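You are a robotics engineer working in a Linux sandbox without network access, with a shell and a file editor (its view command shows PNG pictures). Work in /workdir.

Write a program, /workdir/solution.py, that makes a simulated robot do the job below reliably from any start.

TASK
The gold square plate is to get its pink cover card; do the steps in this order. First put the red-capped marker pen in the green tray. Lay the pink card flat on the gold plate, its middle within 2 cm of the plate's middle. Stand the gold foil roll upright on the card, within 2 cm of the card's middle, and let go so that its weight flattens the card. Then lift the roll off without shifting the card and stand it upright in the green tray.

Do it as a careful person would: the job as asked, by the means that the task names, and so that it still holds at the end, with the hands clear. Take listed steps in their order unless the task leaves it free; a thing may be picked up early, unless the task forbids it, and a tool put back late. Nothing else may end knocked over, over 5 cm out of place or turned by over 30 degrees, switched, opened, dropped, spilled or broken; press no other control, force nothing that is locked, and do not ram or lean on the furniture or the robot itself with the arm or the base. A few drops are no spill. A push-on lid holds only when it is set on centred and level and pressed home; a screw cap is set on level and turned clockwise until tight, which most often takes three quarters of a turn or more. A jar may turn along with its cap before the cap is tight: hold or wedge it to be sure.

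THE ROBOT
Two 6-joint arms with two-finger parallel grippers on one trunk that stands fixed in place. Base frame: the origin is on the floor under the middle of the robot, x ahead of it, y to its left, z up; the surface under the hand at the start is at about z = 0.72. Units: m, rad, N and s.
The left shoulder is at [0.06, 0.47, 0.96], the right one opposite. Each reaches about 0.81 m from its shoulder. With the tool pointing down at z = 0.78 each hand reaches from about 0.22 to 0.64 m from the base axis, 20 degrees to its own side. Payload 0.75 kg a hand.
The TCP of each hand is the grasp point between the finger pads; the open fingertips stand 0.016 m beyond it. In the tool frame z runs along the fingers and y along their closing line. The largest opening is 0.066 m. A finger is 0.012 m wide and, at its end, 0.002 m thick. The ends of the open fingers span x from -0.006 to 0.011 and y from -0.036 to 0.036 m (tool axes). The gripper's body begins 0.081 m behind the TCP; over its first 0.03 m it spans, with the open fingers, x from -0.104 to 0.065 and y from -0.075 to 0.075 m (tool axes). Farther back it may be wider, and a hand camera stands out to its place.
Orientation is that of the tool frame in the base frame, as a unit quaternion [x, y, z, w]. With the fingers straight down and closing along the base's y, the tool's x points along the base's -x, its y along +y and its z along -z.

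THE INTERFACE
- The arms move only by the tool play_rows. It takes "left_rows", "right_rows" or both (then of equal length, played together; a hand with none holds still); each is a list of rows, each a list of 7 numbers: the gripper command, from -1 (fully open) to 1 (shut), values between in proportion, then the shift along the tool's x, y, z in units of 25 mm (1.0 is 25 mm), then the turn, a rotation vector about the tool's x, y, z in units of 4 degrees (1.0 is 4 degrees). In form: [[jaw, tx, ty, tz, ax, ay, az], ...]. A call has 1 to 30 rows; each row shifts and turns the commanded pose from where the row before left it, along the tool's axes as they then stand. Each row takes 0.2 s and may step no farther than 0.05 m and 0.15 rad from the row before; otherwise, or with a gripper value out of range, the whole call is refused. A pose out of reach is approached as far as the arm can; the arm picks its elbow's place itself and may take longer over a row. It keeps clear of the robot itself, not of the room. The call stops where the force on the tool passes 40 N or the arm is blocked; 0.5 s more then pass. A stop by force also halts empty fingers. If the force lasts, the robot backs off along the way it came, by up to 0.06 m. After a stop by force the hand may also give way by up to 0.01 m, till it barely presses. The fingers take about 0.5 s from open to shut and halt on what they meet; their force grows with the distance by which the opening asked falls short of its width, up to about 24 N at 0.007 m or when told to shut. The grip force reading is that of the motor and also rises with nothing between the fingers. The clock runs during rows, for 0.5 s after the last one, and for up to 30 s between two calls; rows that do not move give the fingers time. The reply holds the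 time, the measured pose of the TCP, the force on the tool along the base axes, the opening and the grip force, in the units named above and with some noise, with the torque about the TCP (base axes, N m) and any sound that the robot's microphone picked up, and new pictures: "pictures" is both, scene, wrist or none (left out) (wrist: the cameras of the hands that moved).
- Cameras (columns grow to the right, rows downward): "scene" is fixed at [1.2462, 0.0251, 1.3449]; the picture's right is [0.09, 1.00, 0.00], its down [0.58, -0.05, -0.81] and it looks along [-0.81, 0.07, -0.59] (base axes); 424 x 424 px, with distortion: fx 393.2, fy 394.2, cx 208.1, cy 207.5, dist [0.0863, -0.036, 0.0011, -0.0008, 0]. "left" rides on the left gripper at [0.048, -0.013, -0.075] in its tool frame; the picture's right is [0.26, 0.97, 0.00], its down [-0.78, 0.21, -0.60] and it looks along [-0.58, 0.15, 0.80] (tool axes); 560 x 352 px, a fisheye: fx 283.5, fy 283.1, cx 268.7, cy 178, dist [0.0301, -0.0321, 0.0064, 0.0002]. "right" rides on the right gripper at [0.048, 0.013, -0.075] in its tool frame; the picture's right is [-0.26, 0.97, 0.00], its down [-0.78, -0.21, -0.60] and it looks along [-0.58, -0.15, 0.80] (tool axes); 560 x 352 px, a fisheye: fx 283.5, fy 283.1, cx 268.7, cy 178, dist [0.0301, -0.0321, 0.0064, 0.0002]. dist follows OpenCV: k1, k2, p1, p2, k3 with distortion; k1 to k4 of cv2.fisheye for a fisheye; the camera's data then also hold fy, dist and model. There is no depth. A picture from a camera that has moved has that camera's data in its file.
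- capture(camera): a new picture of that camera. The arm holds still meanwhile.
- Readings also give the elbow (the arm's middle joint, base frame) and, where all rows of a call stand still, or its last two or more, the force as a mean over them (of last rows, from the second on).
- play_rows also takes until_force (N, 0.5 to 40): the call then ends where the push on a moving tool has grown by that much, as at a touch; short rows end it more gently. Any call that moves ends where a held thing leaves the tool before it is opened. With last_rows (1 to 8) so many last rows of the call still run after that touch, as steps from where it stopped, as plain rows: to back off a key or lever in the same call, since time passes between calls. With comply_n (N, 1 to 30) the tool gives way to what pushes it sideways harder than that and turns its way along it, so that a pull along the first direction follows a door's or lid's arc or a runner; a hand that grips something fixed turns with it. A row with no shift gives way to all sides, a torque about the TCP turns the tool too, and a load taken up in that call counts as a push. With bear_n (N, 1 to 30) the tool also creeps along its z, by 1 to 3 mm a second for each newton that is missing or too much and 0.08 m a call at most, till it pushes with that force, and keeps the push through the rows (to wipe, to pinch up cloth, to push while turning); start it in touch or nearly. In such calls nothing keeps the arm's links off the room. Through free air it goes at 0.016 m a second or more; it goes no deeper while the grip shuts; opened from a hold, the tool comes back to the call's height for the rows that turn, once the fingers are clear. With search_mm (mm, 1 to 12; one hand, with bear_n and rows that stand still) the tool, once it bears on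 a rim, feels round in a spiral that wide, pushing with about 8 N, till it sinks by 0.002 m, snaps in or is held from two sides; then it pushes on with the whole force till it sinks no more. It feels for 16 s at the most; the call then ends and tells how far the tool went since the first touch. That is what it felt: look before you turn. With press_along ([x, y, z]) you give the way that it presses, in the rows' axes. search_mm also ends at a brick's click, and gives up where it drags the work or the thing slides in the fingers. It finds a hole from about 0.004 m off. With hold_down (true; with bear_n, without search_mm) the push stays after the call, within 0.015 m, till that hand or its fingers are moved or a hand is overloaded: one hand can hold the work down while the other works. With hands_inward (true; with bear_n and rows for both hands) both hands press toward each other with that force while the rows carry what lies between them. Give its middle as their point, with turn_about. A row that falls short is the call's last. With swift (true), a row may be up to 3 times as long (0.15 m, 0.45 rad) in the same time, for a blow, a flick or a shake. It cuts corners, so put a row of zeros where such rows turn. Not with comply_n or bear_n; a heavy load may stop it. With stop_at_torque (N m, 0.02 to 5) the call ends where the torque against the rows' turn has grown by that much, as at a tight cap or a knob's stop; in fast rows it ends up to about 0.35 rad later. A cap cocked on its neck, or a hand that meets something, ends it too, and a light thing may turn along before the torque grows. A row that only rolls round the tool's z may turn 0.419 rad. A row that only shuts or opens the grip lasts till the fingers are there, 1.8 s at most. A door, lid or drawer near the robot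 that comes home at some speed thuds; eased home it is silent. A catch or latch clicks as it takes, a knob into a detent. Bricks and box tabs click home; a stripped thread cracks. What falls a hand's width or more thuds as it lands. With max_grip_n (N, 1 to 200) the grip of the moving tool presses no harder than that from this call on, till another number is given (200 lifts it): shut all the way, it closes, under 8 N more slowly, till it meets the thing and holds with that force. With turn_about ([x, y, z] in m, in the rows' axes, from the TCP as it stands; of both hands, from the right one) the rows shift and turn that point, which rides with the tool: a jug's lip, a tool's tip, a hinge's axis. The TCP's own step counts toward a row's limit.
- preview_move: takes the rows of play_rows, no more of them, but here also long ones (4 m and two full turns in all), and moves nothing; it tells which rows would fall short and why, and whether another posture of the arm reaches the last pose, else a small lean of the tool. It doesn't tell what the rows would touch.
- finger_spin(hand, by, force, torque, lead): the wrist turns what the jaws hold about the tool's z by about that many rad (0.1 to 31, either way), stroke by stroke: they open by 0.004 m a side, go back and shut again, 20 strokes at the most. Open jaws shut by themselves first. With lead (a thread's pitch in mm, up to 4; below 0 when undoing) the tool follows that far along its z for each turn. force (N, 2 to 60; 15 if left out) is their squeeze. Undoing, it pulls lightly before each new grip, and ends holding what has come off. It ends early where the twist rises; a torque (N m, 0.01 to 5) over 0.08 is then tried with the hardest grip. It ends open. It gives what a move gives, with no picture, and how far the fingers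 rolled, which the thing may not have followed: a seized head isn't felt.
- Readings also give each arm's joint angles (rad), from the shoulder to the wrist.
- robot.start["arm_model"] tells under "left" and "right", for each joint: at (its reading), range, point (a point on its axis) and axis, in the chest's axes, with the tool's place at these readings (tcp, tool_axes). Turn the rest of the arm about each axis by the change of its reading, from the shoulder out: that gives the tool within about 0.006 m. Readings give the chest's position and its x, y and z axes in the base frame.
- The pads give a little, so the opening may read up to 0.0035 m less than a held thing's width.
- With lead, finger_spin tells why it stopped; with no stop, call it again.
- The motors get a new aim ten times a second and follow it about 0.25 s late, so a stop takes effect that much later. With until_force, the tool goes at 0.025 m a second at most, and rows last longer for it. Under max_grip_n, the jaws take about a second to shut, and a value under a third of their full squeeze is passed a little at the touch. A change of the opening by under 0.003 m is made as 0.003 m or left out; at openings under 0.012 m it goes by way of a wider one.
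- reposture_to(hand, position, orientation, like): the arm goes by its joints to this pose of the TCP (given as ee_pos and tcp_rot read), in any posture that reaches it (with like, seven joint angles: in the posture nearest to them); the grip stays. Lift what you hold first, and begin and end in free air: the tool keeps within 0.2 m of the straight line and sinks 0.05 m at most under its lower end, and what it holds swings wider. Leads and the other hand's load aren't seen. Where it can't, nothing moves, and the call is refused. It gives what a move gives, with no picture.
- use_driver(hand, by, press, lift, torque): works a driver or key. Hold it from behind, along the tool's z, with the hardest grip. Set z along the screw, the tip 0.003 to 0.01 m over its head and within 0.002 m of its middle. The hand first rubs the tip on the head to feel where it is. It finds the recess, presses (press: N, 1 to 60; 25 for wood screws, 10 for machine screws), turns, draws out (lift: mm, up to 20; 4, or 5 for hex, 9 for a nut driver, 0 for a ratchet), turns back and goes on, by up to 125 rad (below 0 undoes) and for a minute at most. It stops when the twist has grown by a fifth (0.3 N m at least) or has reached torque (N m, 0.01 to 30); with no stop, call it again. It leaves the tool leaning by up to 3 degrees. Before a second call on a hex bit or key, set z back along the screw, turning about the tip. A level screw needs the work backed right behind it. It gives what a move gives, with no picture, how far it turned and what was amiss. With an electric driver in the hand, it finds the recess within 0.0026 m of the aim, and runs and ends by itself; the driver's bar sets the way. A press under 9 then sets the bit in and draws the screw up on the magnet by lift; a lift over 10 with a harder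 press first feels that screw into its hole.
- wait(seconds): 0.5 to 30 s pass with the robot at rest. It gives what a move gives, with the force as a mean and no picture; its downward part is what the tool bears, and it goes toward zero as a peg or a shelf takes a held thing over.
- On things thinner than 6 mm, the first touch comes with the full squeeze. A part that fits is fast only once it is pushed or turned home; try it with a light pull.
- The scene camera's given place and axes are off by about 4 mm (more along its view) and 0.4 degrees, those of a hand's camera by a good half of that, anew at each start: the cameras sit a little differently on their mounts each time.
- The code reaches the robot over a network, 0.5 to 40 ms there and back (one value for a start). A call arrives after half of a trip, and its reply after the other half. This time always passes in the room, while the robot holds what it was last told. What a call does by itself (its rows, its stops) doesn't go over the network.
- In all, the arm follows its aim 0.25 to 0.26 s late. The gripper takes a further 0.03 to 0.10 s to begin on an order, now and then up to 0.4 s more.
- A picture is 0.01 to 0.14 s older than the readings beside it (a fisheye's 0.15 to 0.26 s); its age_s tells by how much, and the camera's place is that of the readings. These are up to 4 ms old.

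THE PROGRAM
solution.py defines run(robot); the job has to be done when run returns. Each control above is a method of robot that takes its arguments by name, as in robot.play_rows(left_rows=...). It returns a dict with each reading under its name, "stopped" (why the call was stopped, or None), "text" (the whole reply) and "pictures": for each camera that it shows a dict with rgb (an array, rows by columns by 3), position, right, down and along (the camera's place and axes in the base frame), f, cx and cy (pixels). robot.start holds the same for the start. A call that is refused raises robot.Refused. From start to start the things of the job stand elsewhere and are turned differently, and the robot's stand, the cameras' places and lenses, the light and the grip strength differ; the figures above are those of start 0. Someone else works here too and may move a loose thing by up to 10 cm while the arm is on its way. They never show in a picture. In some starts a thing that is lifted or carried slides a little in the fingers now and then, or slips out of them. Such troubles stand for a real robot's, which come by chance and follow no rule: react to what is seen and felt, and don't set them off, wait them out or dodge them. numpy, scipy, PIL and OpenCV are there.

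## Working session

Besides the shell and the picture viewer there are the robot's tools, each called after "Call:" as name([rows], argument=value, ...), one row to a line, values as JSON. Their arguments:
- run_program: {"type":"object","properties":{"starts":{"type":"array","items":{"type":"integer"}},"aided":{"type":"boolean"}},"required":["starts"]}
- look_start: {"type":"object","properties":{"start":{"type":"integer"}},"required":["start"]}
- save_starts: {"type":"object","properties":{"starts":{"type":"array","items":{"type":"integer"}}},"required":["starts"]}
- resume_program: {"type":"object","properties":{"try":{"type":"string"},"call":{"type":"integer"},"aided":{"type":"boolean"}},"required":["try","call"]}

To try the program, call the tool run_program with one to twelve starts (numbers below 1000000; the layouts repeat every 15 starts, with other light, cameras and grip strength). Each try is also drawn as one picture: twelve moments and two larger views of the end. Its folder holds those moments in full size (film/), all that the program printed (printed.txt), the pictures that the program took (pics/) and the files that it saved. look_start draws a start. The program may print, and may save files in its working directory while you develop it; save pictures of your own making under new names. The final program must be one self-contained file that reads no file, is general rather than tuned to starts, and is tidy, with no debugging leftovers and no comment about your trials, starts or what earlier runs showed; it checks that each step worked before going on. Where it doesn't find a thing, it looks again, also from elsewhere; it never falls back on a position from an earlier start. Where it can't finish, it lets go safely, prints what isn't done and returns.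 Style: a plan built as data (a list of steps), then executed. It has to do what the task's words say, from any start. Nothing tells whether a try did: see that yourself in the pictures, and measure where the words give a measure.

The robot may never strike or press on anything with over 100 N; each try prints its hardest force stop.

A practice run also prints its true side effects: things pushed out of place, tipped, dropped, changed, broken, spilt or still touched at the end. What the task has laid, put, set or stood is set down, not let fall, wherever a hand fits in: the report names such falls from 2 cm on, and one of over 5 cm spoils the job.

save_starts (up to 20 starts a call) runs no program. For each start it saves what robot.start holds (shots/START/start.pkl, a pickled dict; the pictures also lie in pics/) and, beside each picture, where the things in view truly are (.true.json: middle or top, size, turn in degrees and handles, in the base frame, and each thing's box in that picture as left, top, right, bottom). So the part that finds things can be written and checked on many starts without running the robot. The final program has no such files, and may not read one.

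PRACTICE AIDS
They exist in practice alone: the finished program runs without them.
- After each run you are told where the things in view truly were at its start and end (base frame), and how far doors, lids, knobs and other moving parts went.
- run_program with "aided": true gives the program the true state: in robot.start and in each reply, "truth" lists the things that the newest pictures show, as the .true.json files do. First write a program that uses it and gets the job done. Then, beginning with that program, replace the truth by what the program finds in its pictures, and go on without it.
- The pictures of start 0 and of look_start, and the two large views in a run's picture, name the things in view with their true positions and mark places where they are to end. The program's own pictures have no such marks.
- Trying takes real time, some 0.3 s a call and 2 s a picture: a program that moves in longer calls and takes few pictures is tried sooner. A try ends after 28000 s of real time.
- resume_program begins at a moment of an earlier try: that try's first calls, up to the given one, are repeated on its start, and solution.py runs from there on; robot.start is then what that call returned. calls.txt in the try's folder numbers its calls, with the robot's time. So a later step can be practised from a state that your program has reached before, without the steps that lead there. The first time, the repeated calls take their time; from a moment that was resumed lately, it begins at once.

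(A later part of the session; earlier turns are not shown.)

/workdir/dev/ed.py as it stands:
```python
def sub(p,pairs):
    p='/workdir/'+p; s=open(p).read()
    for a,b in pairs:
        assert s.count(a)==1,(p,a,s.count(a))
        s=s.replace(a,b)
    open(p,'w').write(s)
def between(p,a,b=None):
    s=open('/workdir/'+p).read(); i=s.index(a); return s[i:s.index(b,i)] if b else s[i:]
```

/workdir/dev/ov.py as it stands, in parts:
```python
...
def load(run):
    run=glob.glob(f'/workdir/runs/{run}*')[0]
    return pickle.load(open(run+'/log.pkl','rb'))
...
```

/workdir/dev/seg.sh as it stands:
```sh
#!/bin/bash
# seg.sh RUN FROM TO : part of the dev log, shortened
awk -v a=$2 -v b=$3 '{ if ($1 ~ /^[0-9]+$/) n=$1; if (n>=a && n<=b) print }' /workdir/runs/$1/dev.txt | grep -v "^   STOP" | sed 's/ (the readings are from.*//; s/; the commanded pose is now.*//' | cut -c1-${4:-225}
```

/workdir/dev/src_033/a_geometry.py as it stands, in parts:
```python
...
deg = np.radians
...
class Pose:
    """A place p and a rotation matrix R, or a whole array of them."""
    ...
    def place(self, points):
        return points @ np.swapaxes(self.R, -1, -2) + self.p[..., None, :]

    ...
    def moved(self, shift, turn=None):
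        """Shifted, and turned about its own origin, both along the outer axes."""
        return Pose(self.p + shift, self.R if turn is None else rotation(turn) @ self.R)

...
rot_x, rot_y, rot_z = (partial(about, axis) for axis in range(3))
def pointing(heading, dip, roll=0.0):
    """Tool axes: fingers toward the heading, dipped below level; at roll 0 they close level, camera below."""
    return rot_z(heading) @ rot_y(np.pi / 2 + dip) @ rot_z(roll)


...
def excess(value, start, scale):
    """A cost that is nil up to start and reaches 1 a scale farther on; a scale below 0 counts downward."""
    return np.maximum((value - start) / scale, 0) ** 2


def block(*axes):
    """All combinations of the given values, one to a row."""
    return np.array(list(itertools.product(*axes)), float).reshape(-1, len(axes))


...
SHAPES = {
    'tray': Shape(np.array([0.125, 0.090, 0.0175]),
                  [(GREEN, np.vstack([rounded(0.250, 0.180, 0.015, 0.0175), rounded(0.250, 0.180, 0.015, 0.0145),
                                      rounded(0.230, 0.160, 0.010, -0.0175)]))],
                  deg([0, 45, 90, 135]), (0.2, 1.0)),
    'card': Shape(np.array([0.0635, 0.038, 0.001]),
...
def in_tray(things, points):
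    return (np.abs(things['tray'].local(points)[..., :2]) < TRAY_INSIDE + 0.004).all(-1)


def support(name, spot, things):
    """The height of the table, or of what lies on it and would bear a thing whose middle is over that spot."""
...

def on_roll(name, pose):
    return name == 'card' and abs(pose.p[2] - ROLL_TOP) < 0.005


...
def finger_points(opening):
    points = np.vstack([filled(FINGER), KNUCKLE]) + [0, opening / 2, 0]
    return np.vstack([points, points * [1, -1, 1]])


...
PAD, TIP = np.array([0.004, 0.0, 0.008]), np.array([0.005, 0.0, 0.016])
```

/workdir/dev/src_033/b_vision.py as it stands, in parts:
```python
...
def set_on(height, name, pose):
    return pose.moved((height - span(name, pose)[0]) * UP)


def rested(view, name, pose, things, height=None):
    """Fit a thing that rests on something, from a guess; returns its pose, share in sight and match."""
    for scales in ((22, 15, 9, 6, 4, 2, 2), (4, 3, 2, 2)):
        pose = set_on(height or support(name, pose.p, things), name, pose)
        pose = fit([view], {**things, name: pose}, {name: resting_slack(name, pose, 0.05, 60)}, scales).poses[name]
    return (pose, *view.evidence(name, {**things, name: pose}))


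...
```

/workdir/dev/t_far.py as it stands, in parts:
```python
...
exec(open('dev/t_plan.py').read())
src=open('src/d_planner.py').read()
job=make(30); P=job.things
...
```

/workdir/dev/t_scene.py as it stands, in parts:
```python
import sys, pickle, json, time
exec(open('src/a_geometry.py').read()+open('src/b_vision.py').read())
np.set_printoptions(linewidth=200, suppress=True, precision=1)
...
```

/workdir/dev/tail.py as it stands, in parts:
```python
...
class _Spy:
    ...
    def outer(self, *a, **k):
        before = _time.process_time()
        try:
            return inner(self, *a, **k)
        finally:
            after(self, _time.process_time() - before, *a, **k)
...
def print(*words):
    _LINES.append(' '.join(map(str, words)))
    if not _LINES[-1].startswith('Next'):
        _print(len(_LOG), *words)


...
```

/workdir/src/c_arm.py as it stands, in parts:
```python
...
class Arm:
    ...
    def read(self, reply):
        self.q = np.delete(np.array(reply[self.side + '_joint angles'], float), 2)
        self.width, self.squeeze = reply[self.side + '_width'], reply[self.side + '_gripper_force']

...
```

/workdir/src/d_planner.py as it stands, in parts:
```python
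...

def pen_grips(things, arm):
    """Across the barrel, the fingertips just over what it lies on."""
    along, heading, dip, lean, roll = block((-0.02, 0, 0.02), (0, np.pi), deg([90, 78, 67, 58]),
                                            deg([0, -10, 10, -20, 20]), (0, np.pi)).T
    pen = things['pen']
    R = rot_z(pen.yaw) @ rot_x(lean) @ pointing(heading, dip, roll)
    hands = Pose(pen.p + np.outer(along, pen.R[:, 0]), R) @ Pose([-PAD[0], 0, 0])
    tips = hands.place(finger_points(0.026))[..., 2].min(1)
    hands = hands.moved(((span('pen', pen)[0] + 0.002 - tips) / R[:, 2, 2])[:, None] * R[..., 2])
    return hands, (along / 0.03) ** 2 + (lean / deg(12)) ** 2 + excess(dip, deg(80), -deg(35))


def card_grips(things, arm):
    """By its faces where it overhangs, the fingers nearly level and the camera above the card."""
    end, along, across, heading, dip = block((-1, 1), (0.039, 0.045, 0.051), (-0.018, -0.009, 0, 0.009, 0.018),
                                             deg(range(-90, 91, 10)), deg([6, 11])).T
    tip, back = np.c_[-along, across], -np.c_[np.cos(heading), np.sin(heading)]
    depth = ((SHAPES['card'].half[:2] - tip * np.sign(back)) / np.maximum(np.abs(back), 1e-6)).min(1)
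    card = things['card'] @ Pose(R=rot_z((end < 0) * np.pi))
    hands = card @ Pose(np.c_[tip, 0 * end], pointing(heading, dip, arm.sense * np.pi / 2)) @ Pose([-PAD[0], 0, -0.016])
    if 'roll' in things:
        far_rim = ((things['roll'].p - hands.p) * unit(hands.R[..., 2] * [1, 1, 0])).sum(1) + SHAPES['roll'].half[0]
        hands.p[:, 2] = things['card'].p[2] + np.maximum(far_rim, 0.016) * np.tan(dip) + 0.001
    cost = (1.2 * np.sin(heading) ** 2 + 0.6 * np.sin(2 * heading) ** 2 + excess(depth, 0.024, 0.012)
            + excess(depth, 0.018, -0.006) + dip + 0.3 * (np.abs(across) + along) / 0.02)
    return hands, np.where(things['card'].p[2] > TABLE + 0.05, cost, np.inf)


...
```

Call:
run_program(starts=[240,241,242,243,244,245,246,247], aided=true)

```text
start 240: the program ran to its end; ended at 328 s after 216 calls; force stops 0; side effects: none; picture: runs/038_start240/film.png
truly, at the start (base frame, m): marker pen middle [0.412, 0.123, 0.729], turned -124.0 degrees; tray middle [0.675, -0.142, 0.737], turned 137.0 degrees; lot card middle [0.684, 0.324, 0.804], turned -85.0 degrees; blanking plate middle [0.612, 0.085, 0.724], turned 34.0 degrees; foil roll middle [0.684, 0.324, 0.761], turned -85.0 degrees
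truly, at the end (base frame, m): marker pen middle [0.638, -0.103, 0.733], turned -162.0 degrees; tray middle [0.674, -0.143, 0.737], turned 137.0 degrees; lot card middle [0.61, 0.079, 0.73], turned -80.0 degrees; blanking plate middle [0.612, 0.085, 0.724], turned 34.0 degrees; foil roll middle [0.661, -0.156, 0.765], turned -119.0 degrees
16 the pen is no longer where it was
40 HARNESS dropped the pen at tilt 32
216 The job is done.

start 241: the program ran to its end; ended at 342 s after 228 calls; force stops 0; side effects: lot card tipped; foil roll tipped; dusty was pushed out of place; lot card was dropped, not set down; foil roll was dropped, not set down; marker pen was let fall 5 cm into its place; picture: runs/038_start241/film.png
truly, at the start (base frame, m): marker pen middle [0.362, 0.117, 0.729], turned -68.0 degrees; tray middle [0.471, -0.122, 0.737], turned -7.0 degrees; lot card middle [0.638, 0.27, 0.804], turned 158.0 degrees; blanking plate middle [0.488, 0.234, 0.724], turned -63.0 degrees; foil roll middle [0.638, 0.27, 0.761], turned 158.0 degrees
truly, at the end (base frame, m): marker pen middle [0.475, -0.104, 0.733], turned -23.0 degrees; tray middle [0.471, -0.122, 0.737], turned -7.0 degrees; lot card middle [0.588, 0.236, 0.721], turned -100.0 degrees; blanking plate middle [0.488, 0.234, 0.724], turned -63.0 degrees; foil roll middle [0.625, 0.132, 0.747], turned 99.0 degrees
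27 HARNESS dropped the pen at tilt 32
154 the roll has slid in the fingers and is to be gripped anew
176    STOP 176 stopped in row 9 (left hand): the held thing left the tool; the commanded pose is now the measured one
176 the left arm stopped: stopped in row 9 (left hand): the held thing left the tool; the commanded pose is now the measured one
202 the roll is no longer where it was
222 the roll is no longer where it was
225 the card lies off the plate, where it cannot be taken up
226 the card lies off the plate, where it cannot be taken up
227 the card lies off the plate, where it cannot be taken up
228 the card lies off the plate, where it cannot be taken up
228 Not done: lay the card on the plate; stand the roll on the card; stand the roll in the tray

start 242: the program ran to its end; ended at 283 s after 189 calls; force stops 0; side effects: none; picture: runs/038_start242/film.png
truly, at the start (base frame, m): marker pen middle [0.404, -0.026, 0.729], turned 108.0 degrees; tray middle [0.615, -0.218, 0.737], turned 94.0 degrees; lot card middle [0.369, 0.222, 0.804], turned 66.0 degrees; blanking plate middle [0.581, 0.085, 0.724], turned 60.0 degrees; foil roll middle [0.369, 0.222, 0.761], turned 66.0 degrees
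truly, at the end (base frame, m): marker pen middle [0.596, -0.238, 0.733], turned 94.0 degrees; tray middle [0.614, -0.219, 0.737], turned 94.0 degrees; lot card middle [0.582, 0.082, 0.73], turned 97.0 degrees; blanking plate middle [0.581, 0.085, 0.724], turned 60.0 degrees; foil roll middle [0.656, -0.288, 0.765], turned 84.0 degrees
26 HARNESS dropped the pen at tilt 23
159 the roll is no longer where it was
189 The job is done.

start 243: the program ran to its end; ended at 382 s after 270 calls; force stops 0; side effects: none; picture: runs/038_start243/film.png
truly, at the start (base frame, m): marker pen middle [0.432, 0.061, 0.729], turned -77.0 degrees; tray middle [0.618, -0.148, 0.737], turned -70.0 degrees; lot card middle [0.652, 0.302, 0.804], turned -34.0 degrees; blanking plate middle [0.58, 0.181, 0.724], turned 118.0 degrees; foil roll middle [0.652, 0.302, 0.761], turned -34.0 degrees
truly, at the end (base frame, m): marker pen middle [0.626, -0.179, 0.733], turned -116.0 degrees; tray middle [0.612, -0.148, 0.737], turned -70.0 degrees; lot card middle [0.586, 0.179, 0.73], turned -54.0 degrees; blanking plate middle [0.58, 0.181, 0.724], turned 118.0 degrees; foil roll middle [0.577, -0.102, 0.765], turned -96.0 degrees
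27 HARNESS dropped the pen at tilt -19
154 the roll has slid in the fingers and is to be gripped anew
204    STOP 204 stopped in row 5 (right hand): the held thing left the tool; the commanded pose is now the measured one
204 the right arm stopped: stopped in row 5 (right hand): the held thing left the tool; the commanded pose is now the measured one
270 The job is done.

start 244: the program ran to its end; ended at 249 s after 162 calls; force stops 0; side effects: none; picture: runs/038_start244/film.png
truly, at the start (base frame, m): marker pen middle [0.552, 0.132, 0.729], turned 28.0 degrees; tray middle [0.451, -0.213, 0.737], turned -1.0 degrees; lot card middle [0.728, 0.325, 0.804], turned -121.0 degrees; blanking plate middle [0.545, -0.017, 0.724], turned 89.0 degrees; foil roll middle [0.728, 0.325, 0.761], turned -121.0 degrees
truly, at the end (base frame, m): marker pen middle [0.47, -0.194, 0.734], turned -16.0 degrees; tray middle [0.45, -0.213, 0.737], turned -1.0 degrees; lot card middle [0.55, -0.011, 0.73], turned -164.0 degrees; blanking plate middle [0.545, -0.017, 0.724], turned 89.0 degrees; foil roll middle [0.398, -0.231, 0.765], turned 136.0 degrees
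29 HARNESS dropped the pen at tilt 36
162 The job is done.

start 245: the program ran to its end; ended at 53 s after 35 calls; force stops 0; side effects: none; picture: runs/038_start245/film.png
truly, at the start (base frame, m): marker pen middle [0.506, 0.268, 0.729], turned -133.0 degrees; tray middle [0.601, -0.199, 0.737], turned -34.0 degrees; lot card middle [0.596, 0.418, 0.804], turned 143.0 degrees; blanking plate middle [0.491, 0.129, 0.724], turned 31.0 degrees; foil roll middle [0.596, 0.418, 0.761], turned 143.0 degrees
truly, at the end (base frame, m): marker pen middle [0.599, 0.048, 0.729], turned -128.0 degrees; tray middle [0.601, -0.199, 0.737], turned -34.0 degrees; lot card middle [0.596, 0.418, 0.804], turned 143.0 degrees; blanking plate middle [0.491, 0.129, 0.724], turned 31.0 degrees; foil roll middle [0.596, 0.418, 0.761], turned 143.0 degrees
26 HARNESS dropped the pen at tilt 22
32 no way to take the pen to its place
33 no way to take the pen to its place
34 no way to take the pen to its place
35 no way to take the pen to its place
35 Not done: put the marker pen in the tray; lay the card on the plate; stand the roll on the card; stand the roll in the tray

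start 246: the program ran to its end; ended at 915 s after 534 calls; force stops 0; side effects: none; picture: runs/038_start246/film.png
truly, at the start (base frame, m): marker pen middle [0.408, -0.048, 0.729], turned -113.0 degrees; tray middle [0.518, -0.307, 0.737], turned -97.0 degrees; lot card middle [0.67, 0.182, 0.804], turned -66.0 degrees; blanking plate middle [0.531, 0.067, 0.724], turned -131.0 degrees; foil roll middle [0.67, 0.182, 0.761], turned -66.0 degrees
truly, at the end (base frame, m): marker pen middle [0.51, -0.301, 0.733], turned -82.0 degrees; tray middle [0.521, -0.307, 0.737], turned -97.0 degrees; lot card middle [0.528, 0.066, 0.73], turned -74.0 degrees; blanking plate middle [0.531, 0.067, 0.724], turned -131.0 degrees; foil roll middle [0.43, -0.062, 0.761], turned -74.0 degrees; dusty plate middle [0.75, 0.03, 0.724], turned 180.0 degrees
25 HARNESS dropped the pen at tilt 36
37 the pen is no longer where it was
47 the pen is no longer where it was
57 the pen is no longer where it was
73 the pen is no longer where it was
84 the pen is no longer where it was
94 the pen is no longer where it was
104 the pen is no longer where it was
114 the pen is no longer where it was
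130 the pen is no longer where it was
140 the pen is no longer where it was
150 the pen is no longer where it was
160 the pen is no longer where it was
177 the pen is no longer where it was
187 the pen is no longer where it was
201 the pen is no longer where it was
211 the pen is no longer where it was
221 the pen is no longer where it was
231 the pen is no longer where it was
241 the pen is no longer where it was
257 the pen is no longer where it was
267 the pen is no longer where it was
280 the pen is no longer where it was
290 the pen is no longer where it was
300 the pen is no longer where it was
310 the pen is no longer where it was
327 the pen is no longer where it was
343 the pen is no longer where it was
353 the pen is no longer where it was
369 the pen is no longer where it was
379 the pen is no longer where it was
408 the pen has slid in the fingers and is to be gripped anew
534 Not done: stand the roll in the tray

start 247: the program ran to its end; ended at 360 s after 238 calls; force stops 0; side effects: none; picture: runs/038_start247/film.png
truly, at the start (base frame, m): marker pen middle [0.46, 0.219, 0.729], turned 154.0 degrees; tray middle [0.633, -0.127, 0.737], turned -114.0 degrees; lot card middle [0.612, 0.315, 0.804], turned -41.0 degrees; blanking plate middle [0.633, 0.093, 0.724], turned 28.0 degrees; foil roll middle [0.612, 0.315, 0.761], turned -41.0 degrees
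truly, at the end (base frame, m): marker pen middle [0.621, -0.157, 0.732], turned -160.0 degrees; tray middle [0.633, -0.127, 0.737], turned -114.0 degrees; lot card middle [0.636, 0.096, 0.73], turned -12.0 degrees; blanking plate middle [0.633, 0.093, 0.724], turned 28.0 degrees; foil roll middle [0.625, -0.104, 0.765], turned -90.0 degrees
28 HARNESS dropped the pen at tilt 18
41 the pen is no longer where it was
238 The job is done.
```

```bash
cd /workdir && dev/seg.sh 038_start246 24 62 220; python3 dev/ov.py 038_start246 36 46
```

```text
   24  37.2 move right to [ 496. -212.  837.] err [-0.7 -1.1 -3.1] [-0.3  0.4 -0.1] w 65.9/0.0 play [-2. -4. 43. 12.]
   25  38.5 jaw 0 -> 0.0/25.5
   25  38.5 travel 0.1s right to [ 497. -283.  765.] dip 90 err [-1.4 70.6 72.1] [-30.6  10.8  -0.7] q [0.64, 1.12, 0.55, -0.29, 1.94, -0.58] w 0.0
HARNESS dropped the pen at tilt 36
   26  39.7 jaw 12 -> 11.9/0.1
   28  45.6 travel 0.0s right to [ 310. -470. 1000.] dip 90 err [-1.8  0.5 -0.8] [ 0.1  0.1 -0. ] q [-0.01, -0.33, 2.11, 0.03, 1.36, -0.02] w 11.9
   30  47.0 look 0.2s tray[-6,-1,1] card[-3,0,0] roll[-3,0,1] plate[-4,1,1] pen[-21,4,-21]
   31  47.0 look 0.3s tray[-6,-1,1] card[-3,0,0] roll[-3,0,1] plate[-4,1,1] pen[-21,3,-21]
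Next: put the marker pen in the tray
   33  55.6 travel 0.0s right to [ 490. -269.  818.] dip 67 err [-1.9  0.  -4.3] [-0.   0.4 -0.2] q [0.26, 0.6, 1.59, 0.52, 0.97, -1.76] w 65.9
   35  55.6 look 1.6s tray[-6,-1,1] card[-3,0,0] roll[-4,0,0] plate[-5,0,1] pen[-6,5,-21] | right off [-8.9 -0.3 -1.4] [-2.  -0.3  1.2] loc [-1.  -0.2  1.5]
   36  58.5 jaw 40 -> 40.0/0.2
   37  59.5 move right to [ 490. -269.  818.] err [-1.9 -0.5 -2.1] [-0.3 -0.   0.3] w 40.0/0.1 play [-2.  4. 33. 18.]
the pen is no longer where it was
   39  67.2 travel 0.0s right to [ 310. -470. 1000.] dip 90 err [-0.6  0.2  3.5] [ 0.1 -0.1 -0.2] q [-0.02, -0.32, 2.09, 0.04, 1.37, -0.02] w 40.0
   41  68.8 look 0.3s tray[-6,-1,1] card[-3,0,0] roll[-3,0,1] plate[-4,1,1] pen[-21,4,-21]
Next: put the marker pen in the tray
   43  77.1 travel 0.0s right to [ 490. -268.  818.] dip 67 err [ 0.4 -0.6 -3.4] [ 0.1  0.1 -0.1] q [0.26, 0.62, 1.57, 0.53, 0.97, -1.76] w 65.9
   45  77.1 look 1.3s tray[-7,-1,1] card[-3,0,0] roll[-5,1,0] plate[-5,0,1] pen[-7,5,-21] | right off [-9.3 -0.4 -1.5] [-1.9 -0.3  1.1] loc [-1.1 -0.2  1.4]
   46  79.6 jaw 40 -> 40.0/0.0
   47  80.6 move right to [ 490. -268.  818.] err [-0.3 -0.6 -3.7] [-0.1  0.1 -0.2] w 40.0/0.1 play [ 4. -1. 36. 17.]
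the pen is no longer where it was
   49  88.3 travel 0.0s right to [ 310. -470. 1000.] dip 90 err [-2.3 -1.1  2.2] [ 0.1 -0.   0. ] q [-0.02, -0.32, 2.1, 0.04, 1.36, -0.03] w 40.0
   51  89.9 look 0.2s tray[-6,-1,1] card[-3,0,0] roll[-3,0,1] plate[-4,1,1] pen[-21,4,-21]
Next: put the marker pen in the tray
   53  98.1 travel 0.0s right to [ 490. -268.  818.] dip 67 err [ 0.9  0.2 -0. ] [ 0.  -0.2 -0. ] q [0.26, 0.61, 1.57, 0.53, 0.98, -1.76] w 65.9
   55  98.1 look 0.4s tray[-7,-1,1] card[-3,0,0] roll[-4,1,0] plate[-5,0,1] pen[-7,8,-21] | right off [-9.3 -0.8 -1.1] [-1.9 -0.4  1.2] loc [-1.1 -0.4  1.7]
   56  99.8 jaw 40 -> 40.0/0.1
   57 100.7 move right to [ 490. -268.  818.] err [-0.5 -0.2 -0.7] [ 0.1 -0.  -0. ] w 40.0/0.1 play [-0. -0. 28. 16.]
the pen is no longer where it was
   59 108.5 travel 0.0s right to [ 310. -470. 1000.] dip 90 err [-1.4 -1.6  1.3] [-0.3  0.  -0.2] q [-0.02, -0.32, 2.1, 0.04, 1.36, -0.02] w 40.0
   61 110.0 look 0.1s tray[-6,-1,1] card[-3,0,0] roll[-3,-1,1] plate[-4,1,1] pen[-21,4,-21]
Next: put the marker pen in the trayTraceback (most recent call last):
  File "/workdir/dev/ov.py", line 49, in <module>
    views,things,arms,arm=rebuild(D,i)
                          ~~~~~~~^^^^^
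  File "/workdir/dev/ov.py", line 12, in rebuild
    L=D['log']; m=L[i-1]['model']; rb=types.SimpleNamespace(start=D['start'])
                  ~~~~~~^^^^^^^^^
KeyError: 'model'
```

View /workdir/pics/ov.png

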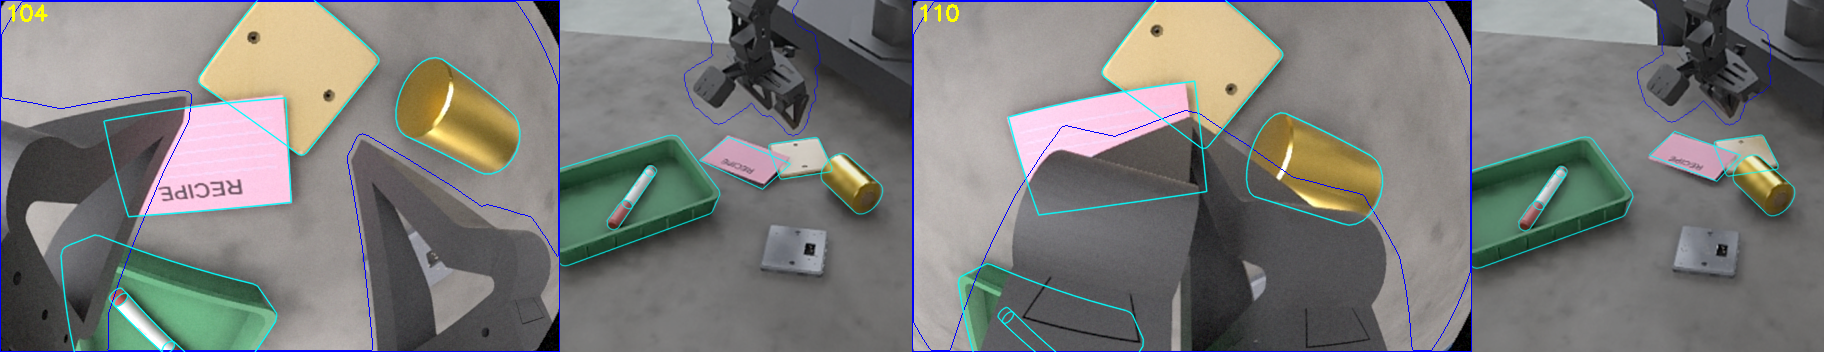

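```bash
cd /workdir && python3 dev/ov.py 038_start246 31 35 45 55; dev/seg.sh 038_start246 379 440 220; python3 - <<'E'
import pickle
L=pickle.load(open('/workdir/runs/038_start246/log.pkl','rb'))['log']
print([t for t in L[30]['reply']['truth'] if 'pen' in t['name']])
E
```

```text
31 tray:1.00/0.93 card:1.00/1.00 roll:0.38/1.00 plate:1.00/1.00 pen:1.00/0.77
35 tray:0.92/0.94 card:1.00/1.00 roll:0.38/0.99 plate:1.00/1.00 pen:0.90/-0.20 | tray:0.47/0.89 card:0.89/0.96 roll:0.87/1.00 plate:1.00/1.00 pen:1.00/0.61
45 tray:0.90/0.94 card:1.00/1.00 roll:0.38/0.99 plate:1.00/1.00 pen:0.89/-0.12 | tray:0.47/0.89 card:0.91/0.97 roll:0.89/1.00 plate:1.00/1.00 pen:1.00/0.52
55 tray:0.91/0.94 card:1.00/1.00 roll:0.38/1.00 plate:1.00/1.00 pen:0.90/-0.15 | tray:0.47/0.89 card:0.92/0.96 roll:0.88/1.00 plate:1.00/1.00 pen:1.00/0.68
  379 695.6 move right to [ 490. -268.  818.] err [ 1.1 -0.6 -0.4] [-0.1 -0.5  0.2] w 39.7/0.0 play [-2.  6. 42. 25.]
the pen is no longer where it was
  381 703.4 travel 0.0s right to [ 310. -470. 1000.] dip 90 err [-1.8  0.   6.1] [ 0.1 -0.6 -0.3] q [-0.02, -0.33, 2.08, 0.04, 1.38, -0.02] w 39.7
  383 704.9 look 0.1s tray[-6,-1,1] card[-3,0,0] roll[-3,0,1] plate[-4,1,1] pen[-21,4,-21]
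Next: put the marker pen in the tray
  385 713.0 travel 0.0s right to [ 490. -268.  818.] dip 67 err [ 0.  -1.  -3.7] [-0.2  0.1 -0.4] q [0.26, 0.62, 1.57, 0.53, 0.98, -1.75] w 65.9
  387 713.0 look 0.7s tray[-7,-1,1] card[-3,1,0] roll[-4,0,1] plate[-5,-1,1] pen[-11,5,-21] | right off [-9.9  0.2 -2.2] [-1.9 -0.4  1.1] loc [-0.3  0.3  0.5]
  388 715.3 move right to [ 493. -268.  818.] err [-4.9 -1.  -6.1] [-0.1  1.1  0.5] w 40.2/0.1 play [ 0.  7. 40. 27.]
  390 715.3 look 0.2s tray[-7,-1,1] card[-3,0,0] roll[-4,0,1] plate[-4,-1,1] pen[-20,4,-21] | right off [-9.5  1.  -2.2] [-1.8 -0.4  1.1] loc [0.2 0.7 0.4]
  391 717.1 move right to [ 489. -255.  786.] err [1.3 0.8 1.1] [-0.1 -0.1 -0.4] w 40.2/0.0 play [ 0.  6. 40. 23.]
  393 717.1 look 0.6s tray[-7,-1,1] card[-3,0,0] roll[-4,0,1] plate[-5,0,1] pen[-20,4,-21] | right off [-9.4  0.2 -2.1] [-1.8 -0.7  1.2] loc [0.2 0.1 0.4]
  395 720.4 move right to [ 486. -237.  744.] err [-0.3  0.7  0.4] [ 0.1 -0.2  0.3] w 40.2/0.0 play [ 0.  6. 40. 23.]
  397 720.4 look 0.3s tray[-6,-2,1] card[-3,0,0] roll[-3,0,1] plate[-6,1,1] pen[-20,4,-21] | right off [-9.8  0.7 -3.1] [-1.7 -0.7  1.5] loc [-0.   0.3 -0.8]
  398 722.5 jaw 0 -> 15.7/32.2
  399 724.1 move right to [ 484. -236.  768.] err [-1.1 -0.5 -2.6] [-0.1  0.2 -0.1] w 15.7/32.2 play [ 1.  8. 43. 24.]
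  401 724.1 look 1.3s tray[-6,-1,1] card[-3,0,0] roll[-3,0,1] plate[-5,1,1] pen![-5,1,0] | right off [-8.8  0.7 -3.4] [-1.8 -0.7  1.3] loc [ 0.8  0.5 -0.9] | slid [ -6.4  -0.3 -19.3] [ -0.8 -18.2  -2.4] tilt 19
  403 727.4 move right to [ 484. -237.  756.] err [ 1.5 -0.2  0.4] [-0.1 -0.2 -0.3] w 15.7/32.0 play [-1.  8. 41. 24.]
  404 729.2 move right to [ 484. -237.  743.] err [-0.   0.3  0.2] [-0.2 -0.1 -0.1] w 15.7/32.1 play [-1.  8. 41. 24.]
  405 731.1 jaw 28 -> 27.8/0.0
  406 734.1 move right to [ 487. -253.  806.] err [-0.5 -0.4 -1.4] [-0.2 -0.1 -0.3] w 27.8/0.1 play [-0.  8. 39. 28.]
  408 734.1 look 0.4s tray[-6,-2,1] card[-3,0,0] roll[-3,0,1] plate[-5,0,1] pen[-8,21,-19] | right off [-9.2 -0.7 -3. ] [-1.9 -0.7  1.3] loc [ 0.2 -0.6 -0.4]
the pen has slid in the fingers and is to be gripped anew
  410 742.3 travel 0.0s right to [ 310. -470. 1000.] dip 90 err [-1.6  0.6  6. ] [ 0.  -0.6 -0.1] q [-0.02, -0.33, 2.08, 0.04, 1.38, -0.01] w 27.8
  412 743.8 look 0.2s tray[-6,-1,1] card[-3,0,0] roll[-3,0,1] plate[-4,1,1] pen[-19,2,-19]
Next: put the marker pen in the tray
  414 752.3 travel 0.0s right to [ 486. -265.  818.] dip 67 err [ 2.9 -0.5  2.3] [ 0.2 -0.9  0.1] q [0.26, 0.65, 1.48, 0.49, 1.1, -1.94] w 65.9
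  416 752.3 look 0.6s tray[-6,-2,1] card[-3,0,0] roll[-3,0,1] plate[-5,0,1] pen[-9,13,-19] | right off [-9.5 -1.5 -3. ] [-2.  -0.5  1.2] loc [-0.4 -0.9 -0.1]
  417 754.6 move right to [ 489. -257.  818.] err [-2.5 -2.3 -3.3] [-0.3  0.7 -0.1] w 40.0/0.0 play [-3.  8. 40. 28.]
  419 754.6 look 0.4s tray[-6,-3,1] card[-3,0,0] roll[-3,0,1] plate[-5,0,1] pen[-9,19,-19] | right off [-10.1  -1.9  -2.8] [-1.9 -0.5  1.4] loc [-0.8 -1.4 -0. ]
  420 756.8 move right to [ 485. -238.  786.] err [1.6 1.4 1.1] [ 0.3 -0.2  0.1] w 40.0/0.0 play [-1.  5. 41. 22.]
  422 756.8 look 0.4s tray[-6,-3,1] card[-3,0,0] roll[-3,0,1] plate[-6,0,1] pen[-10,20,-19] | right off [-10.   -2.2  -3.2] [-1.8 -0.6  1.4] loc [-0.5 -1.9 -0.6]
  423 759.2 move right to [ 480. -220.  744.] err [-0.9  0.8 -1.1] [ 0.1 -0.   0.2] w 40.0/0.0 play [-1.  5. 41. 22.]
  425 759.2 look 0.4s tray[-6,-3,1] card[-3,0,0] roll[-3,0,1] plate[-6,0,1] pen[-10,20,-19] | right off [-9.9 -0.1 -3. ] [-1.7 -0.7  1.5] loc [-0.3 -0.2 -0.6]
  426 760.7 move right to [ 480. -220.  744.] err [ 0.1  0.5 -1.1] [-0.1  0.1 -0.2] w 40.0/0.0 play [-1.  5. 41. 22.]
  427 762.3 jaw 0 -> 11.3/32.8
  428 763.9 move right to [ 480. -220.  770.] err [-0.7 -0.7 -2.1] [-0.1  0.1 -0.6] w 11.3/32.2 play [-1. 10. 41. 25.]
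  430 763.9 look 1.3s tray[-5,0,1] card[-3,0,0] roll[-3,0,1] plate[-6,1,1] pen![-9,20,-14] | right off [-8.9 -0.5 -3.7] [-1.8 -0.6  1.2] loc [ 0.5 -0.4 -1.2] | slid [-1.4 -0.2 -3.9] [-0.2  3.1 -0.5] tilt 19
  431 767.4 travel 0.0s right to [ 498. -307.  763.] dip 64 err [-1.2  1.4  1.3] [0.1 0.  0.3] q [0.16, 0.72, 1.59, 0.63, 0.92, -1.94] w 11.3
  433 767.4 look 1.4s tray[-6,-1,1] card[-3,0,0] roll[-3,0,1] plate[-3,0,1] pen![-9,20,-7] | right off [-10.3   0.5  -2.7] [-1.6 -0.2  1.5] loc [ 0.3  0.1 -0. ] | slid [-4.9 -0.2 -9.4] [0.2 1.  0.1] tilt 23
  434 770.5 move right to [ 498. -308.  744.] err [0.2 1.1 0.7] [ 0.3 -0.2 -0.2] w 11.3/32.9 play [-5. 13. 39. 28.]
  435 772.3 move right to [ 498. -308.  731.] err [ 4.   1.8 11. ] [ 0.7 -0.7 -0.1] w 11.3/32.5 play [-5. 13. 39. 28.]
  437 774.6 jaw 23 -> 23.8/0.1
  438 777.6 move right to [ 507. -324.  805.] err [ 3.3  1.3 -1. ] [-0.  -0.3 -0.2] w 23.8/0.0 play [ 1.  1. 47. 14.]
  440 777.6 look 0.3s tray[-6,-1,1] card[-3,1,0] roll[-3,0,1] plate[-4,-1,1] pen[-5,4,0] | right off [-9.3  0.5 -2.2] [-1.9 -0.3  1.2] loc [0.7 0.3 0.6]
[{'name': 'marker pen', 'centre': [0.503, -0.221, 0.754], 'size': [0.135, 0.02, 0.018], 'yaw': -97.0, 'tilt': 40, 'foot_top_z': [0.719, 0.789]}]
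```

View /workdir/pics/ov.png

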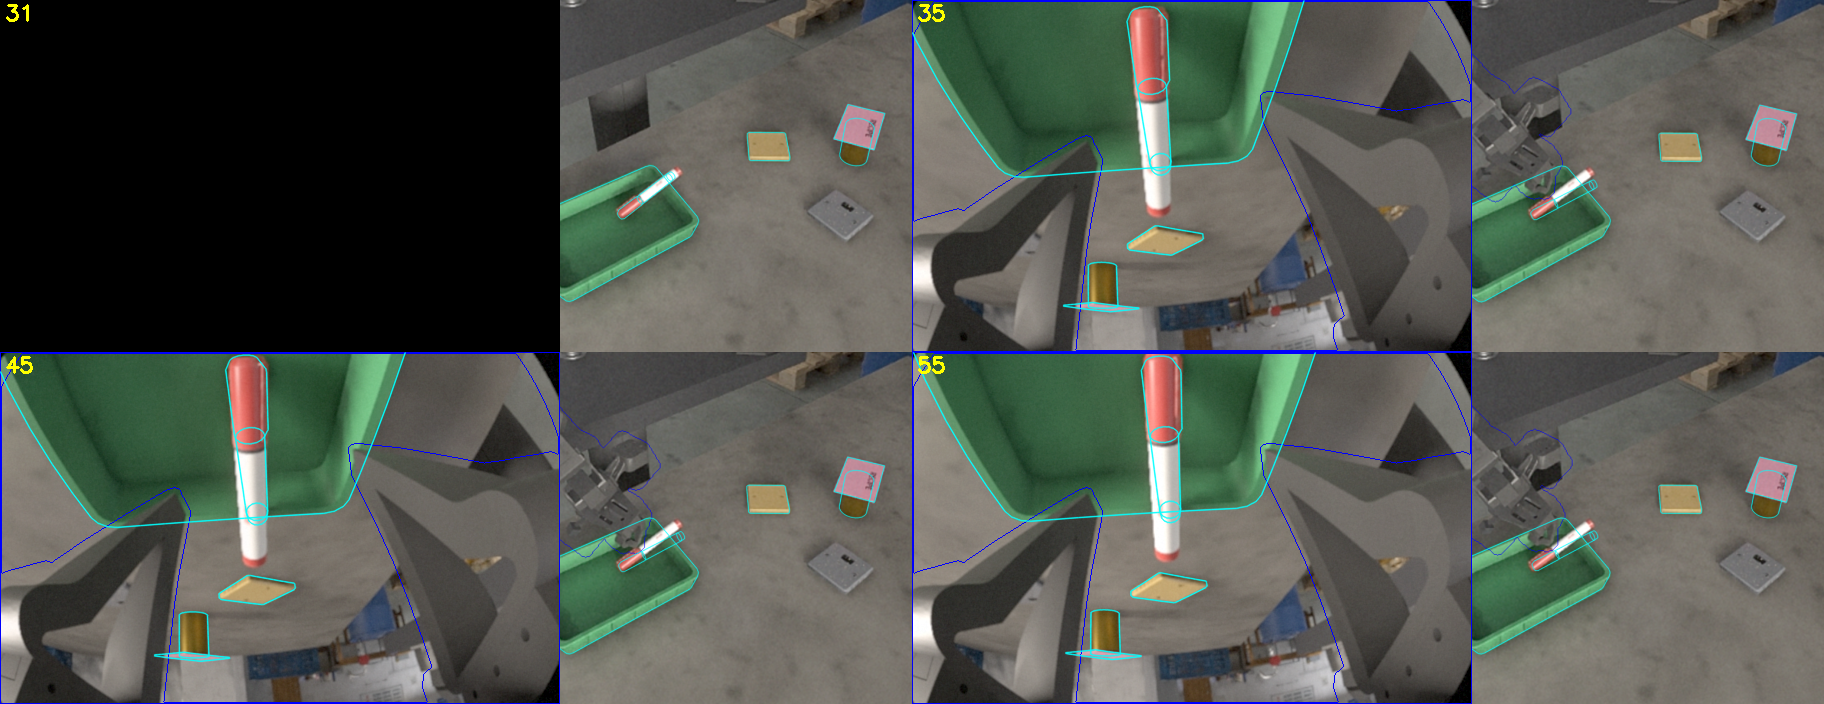

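```bash
cd /workdir && python3 - <<'E'
exec(open('dev/ed.py').read())
sub('src/a_geometry.py',[('''def on_roll(name, pose):''','''def propped(pen, things):
    """The pen level or, if it lies across the tray's rim, leaning on that."""
    along, level = np.linspace(-1, 1, 28) * SHAPES['pen'].half[0], rot_z(pen.yaw)
    beyond = along[in_tray(things, pen.p + np.outer(along, level[:, 0])) != in_tray(things, pen.p)]
    tilt = -np.sign(beyond[0]) * np.arctan(0.033 / (along[-1] + np.abs(beyond).min())) if len(beyond) > 3 else 0.0
    return Pose(pen.p, level @ rot_y(tilt))


def on_roll(name, pose):''')])
sub('src/b_vision.py',[('''        pose = set_on(height or support(name, pose.p, things), name, pose)
''','''        if name == 'pen' and 'tray' in things:
            pose = propped(pose, things)
        pose = set_on(height or support(name, pose.p, things), name, pose)
''')])
sub('src/d_planner.py',[(between('src/d_planner.py','def pen_grips','def card_grips'),'''def pen_grips(things, arm):
    """Across the barrel, the fingertips just short of its underside."""
    along, heading, dip, lean, roll = block((-0.035, -0.02, 0, 0.02, 0.035), (0, np.pi), deg([90, 78, 67, 58, 50, 43]),
                                            deg(range(-30, 31, 10)), (0, np.pi)).T
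    R = rot_x(lean) @ pointing(heading, dip, roll)
    hands = Pose(np.outer(along, [1, 0, 0]), R) @ Pose([-PAD[0], 0, 0])
    tips = hands.place(finger_points(0.026))[..., 2].min(1)
    hands = hands.moved(((0.002 - SHAPES['pen'].half[2] - tips) / R[:, 2, 2])[:, None] * R[..., 2])
    return things['pen'] @ hands, (along / 0.03) ** 2 + (lean / deg(12)) ** 2 + excess(dip, deg(80), -deg(35))


''')])
E
cat dev/t_plan.py; cat dev/t_scene.py; dev/seg.sh 038_start241 140 185 230
```

```text
"""t_plan.py A B [all]: the routes that the planner takes, from the true places."""
import sys, pickle, json, time, types, glob
exec(''.join(open(f).read() for f in sorted(glob.glob('/workdir/src/[a-z]_*.py'))))
np.set_printoptions(linewidth=200, suppress=True, precision=2)
N={'tray':'tray','card':'lot card','roll':'foil roll','plate':'blanking plate','pen':'marker pen'}
def make(s):
    st=pickle.load(open(f'/workdir/shots/{s}/start.pkl','rb')); job=Job(types.SimpleNamespace(start=st))
    T={t['name']:t for t in json.load(open(f'/workdir/shots/{s}/pics/000_scene.true.json'))['things']}
    P=job.things={n:Pose(T[N[n]]['centre'],rot_z(deg(T[N[n]]['yaw']))) for n in N}
    pic=st['pictures']['scene']; v=View(pic,picture_pose(pic),[b for a in job.arms for b in a.bodies()]); job.busy=clutter(v,P,True)
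    foot=np.vstack([P[n].place(BODY[n]) for n in P]); job.footprints=foot[foot[:,2]<TABLE+0.012]
    job.pick=lambda name,route: setattr(job,'route',route); job.put=lambda place: None
    return job
def dry(job,name,place,show=True):
    P=job.things; total=[]
    for hop in range(4):
        t0=time.time()
        try: job.carry(name,place)
        except Trouble as t: show and print('   ',t); return None
        r=job.route; relay=r.place is not place; inside=seated(name,r.grip.inv()@P[name]); rel=r.rest@inside.inv(); q=r.arm.solve(r.grip,r.branch)
        if show: print(f'    {name:5s}{"relay" if relay else "     "} {r.arm.side:5s} {time.time()-t0:.1f}s cost {r.cost:.1f} dip {np.degrees(np.arcsin(-r.grip.R[2,2])):.0f}>{np.degrees(np.arcsin(-rel.R[2,2])):.0f}',q,r.arm.solve(rel,r.branch),r.rest.p)
        P[name]=levelled(name,r.rest); total.append(r.cost)
        if name=='card': P[name]=Pose(P['plate'].p+0.0055*UP,rot_z(P[name].yaw))
        if not relay: return total
if __name__=='__main__':
    for s in range(int(sys.argv[1]),int(sys.argv[2])):
        job=make(s); print('layout',s)
        for step in PLAN: dry(job,step.thing,step.place)
import sys, pickle, json, time
exec(open('src/a_geometry.py').read()+open('src/b_vision.py').read())
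np.set_printoptions(linewidth=200, suppress=True, precision=1)
N={'tray':'tray','card':'lot card','roll':'foil roll','plate':'blanking plate','pen':'marker pen'}
for s in range(int(sys.argv[1]),int(sys.argv[2])):
    st=pickle.load(open(f'shots/{s}/start.pkl','rb')); pic=st['pictures']['scene']
    T={t['name']:t for t in json.load(open(f'shots/{s}/pics/000_scene.true.json'))['things']}
    t0=time.time(); v=View(pic,picture_pose(pic),[]); things={}; out=''
    for n in ('tray','card','plate','pen','roll'):
        p=search(v,n,things)
        if p is None: out+=f' | {n} NONE'; continue
        things[n]=p
    errs={n:(p.p-T[N[n]]['centre'])*1000 for n,p in things.items()}
    m=np.median([e for e in errs.values()],0)
    for n,p in things.items():
        per={'tray':180,'card':180,'plate':90,'pen':360,'roll':1e-9}[n]
        sh,ma=v.evidence(n,things); e=errs[n]-m
        out+=f" | {n} {e[0]:4.1f} {e[1]:4.1f} {e[2]:2.0f} {(np.degrees(p.yaw)-T[N[n]]['yaw']+per/2)%per-per/2:3.0f}d {sh:.2f} {ma:.2f}"
    print(s,f'{time.time()-t0:.1f}s',m[:2],out)
  141 206.7 look 0.5s tray[-6,7,1] card[-10,12,0] roll[-10,11,0] plate[-9,12,1] pen[-8,10,0] | left off [-5.1 -0.7  0.8] [-3.2 -0.9 -0.7] loc [-0.1 -0.5 -0.3]
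  143 209.9 move left to [481. 239. 794.] err [-0.2 -0.3 -1.2] [ 0.3  0.2 -0.3] w 65.9/0.1 play [ 2. -6. 28.  8.]
  145 209.9 look 0.6s tray[-6,7,1] card[-9,14,0] roll[-10,11,0] plate[-9,12,1] pen[-8,10,0] | left off [-5.  -0.8  1.3] [-3.2 -0.6 -0.7] loc [-0.1 -0.6  0.5]
  146 212.0 jaw 0 -> 54.0/22.3
  147 213.5 move left to [481. 238. 819.] err [-0.5  0.3  1.9] [-0.1 -0.1 -0.1] w 54.7/0.1 play [11.  0. 44. 14.]
  149 213.5 look 1.2s tray[-6,7,1] card[-14,12,0] roll![-16,9,1] plate[-9,12,1] pen[-8,10,0] | left off [-3.7 -0.7  1.6] [-3.2 -1.  -0.8] loc [ 0.7 -0.5  0.2] | slid [17.6 -0.2 19.1] [-0.2 -0.6  0.1] tilt 0
  150 215.9 move left to [481. 238. 816.] err [ 1.1 -2.5  5.3] [-0.2 -0.3 -0.2] w 53.6/21.9 play [11.  0. 44. 14.]
  152 221.2 move left to [442. 222. 871.] err [-2.6  1.2 -6.9] [ 0.6  0.5 -0.2] w 65.9/0.1 play [ 6.  0. 36. 11.]
  154 221.2 look 0.6s tray[-6,7,1] card[-8,13,0] roll[-10,10,0] plate[-9,12,1] pen[-8,10,0] | left off [-4.5 -0.9  3.9] [-3.3 -1.3 -0.7] loc [-0.1 -0.5  1.5]
the roll has slid in the fingers and is to be gripped anew
  157 235.3 travel 0.1s left to [ 310.  470. 1000.] dip 90 err [-0.6  1.7  4.9] [-0.  -0.7 -0.3] q [0.03, -0.33, 2.11, 0.03, 1.32, -0.03] w 65.9
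  158 235.3 look 0.2s tray[-6,7,1] card[-8,12,0] roll[-10,11,0] plate[-9,12,1] pen[-8,10,0]
Next: stand the roll in the tray
  161 249.8 travel 0.0s left to [435. 220. 841.] dip 36 err [ 0.8 -2.9  0.6] [-0.8 -0.3 -0. ] q [0.94, 0.53, 1.94, 1.84, -0.96, -0.9] w 65.9
  163 249.8 look 0.6s tray[-6,7,1] card[-7,14,0] roll[-10,10,0] plate[-10,12,1] pen[-8,10,0] | left off [-5.5 -1.4  3.9] [-3.4 -1.  -0.7] loc [-0.7 -0.8  2.1]
  165 249.8 look 0.5s tray[-6,7,1] card[-8,14,0] roll[-10,10,0] plate[-10,12,1] pen[-8,10,0] | left off [-5.6 -1.5  4.2] [-3.5 -0.9 -0.8] loc [-0.8 -0.8  2.4]
  166 252.7 move left to [462. 228. 821.] err [ 0.1  0.4 -0.4] [-0.2 -0.1  0. ] w 65.9/0.1 play [ 5.  1. 36. 13.]
  168 252.7 look 0.6s tray[-6,7,1] card[-8,13,0] roll[-10,10,0] plate[-10,12,1] pen[-8,10,0] | left off [-5.8 -1.4  1.4] [-3.1 -1.2 -0.8] loc [-0.9 -0.7  0.1]
  169 255.2 move left to [496. 241. 794.] err [-0.8 -0.1 -0.7] [ 0.  -0.1 -0. ] w 65.9/0.1 play [ 5.  1. 36. 13.]
  171 255.2 look 0.5s tray[-6,7,1] card[-8,14,0] roll[-11,11,0] plate[-10,12,1] pen[-8,10,0] | left off [-5.7 -1.4  1.5] [-3.  -1.2 -0.9] loc [-0.8 -0.8  0.4]
  172 257.2 jaw 0 -> 53.6/22.0
  173 258.8 move left to [497. 240. 819.] err [ 2.2 -0.3  3.8] [-0.3 -0.2 -0.1] w 53.6/22.2 play [13.  1. 52. 16.]
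  175 258.8 look 1.2s tray[-6,7,1] card[-8,14,0] roll![-9,11,0] plate[-10,12,1] pen[-8,10,0] | left off [-5.5 -1.3  1.8] [-3.1 -1.4 -0.8] loc [-0.8 -0.9  0. ] | slid [ 0.2  0.3 -0.5] [ 0.2  0.9 -0.2] tilt 0
  176 263.0 travel 0.0s left to [ 406. -124.  812.] dip 35 err [ 93.3 210.7  34.1] [-2.5  2.6 36.2] q [0.92, 0.72, 1.52, 1.85, -0.72, -1.27] w 0.0
the left arm stopped: stopped in row 9 (left hand): the held thing left the tool
  177 264.2 jaw 12 -> 11.9/0.2
  182 278.9 travel 0.1s left to [ 310.  470. 1000.] dip 90 err [0.1 1.4 5.9] [ 0.1 -1.2  0.1] q [0.03, -0.33, 2.1, 0.03, 1.33, -0.02] w 11.9
  184 280.2 look 0.8s tray[-6,7,1] card![-59,32,-20] roll[-9,8,1] plate[-10,12,1] pen[-8,10,0]
  185 280.2 look 0.2s tray[-6,7,1] card[-8,38,-20] roll[-9,7,1] plate[-11,14,1] pen[-8,10,0]
Next: lay the card on the plate
```

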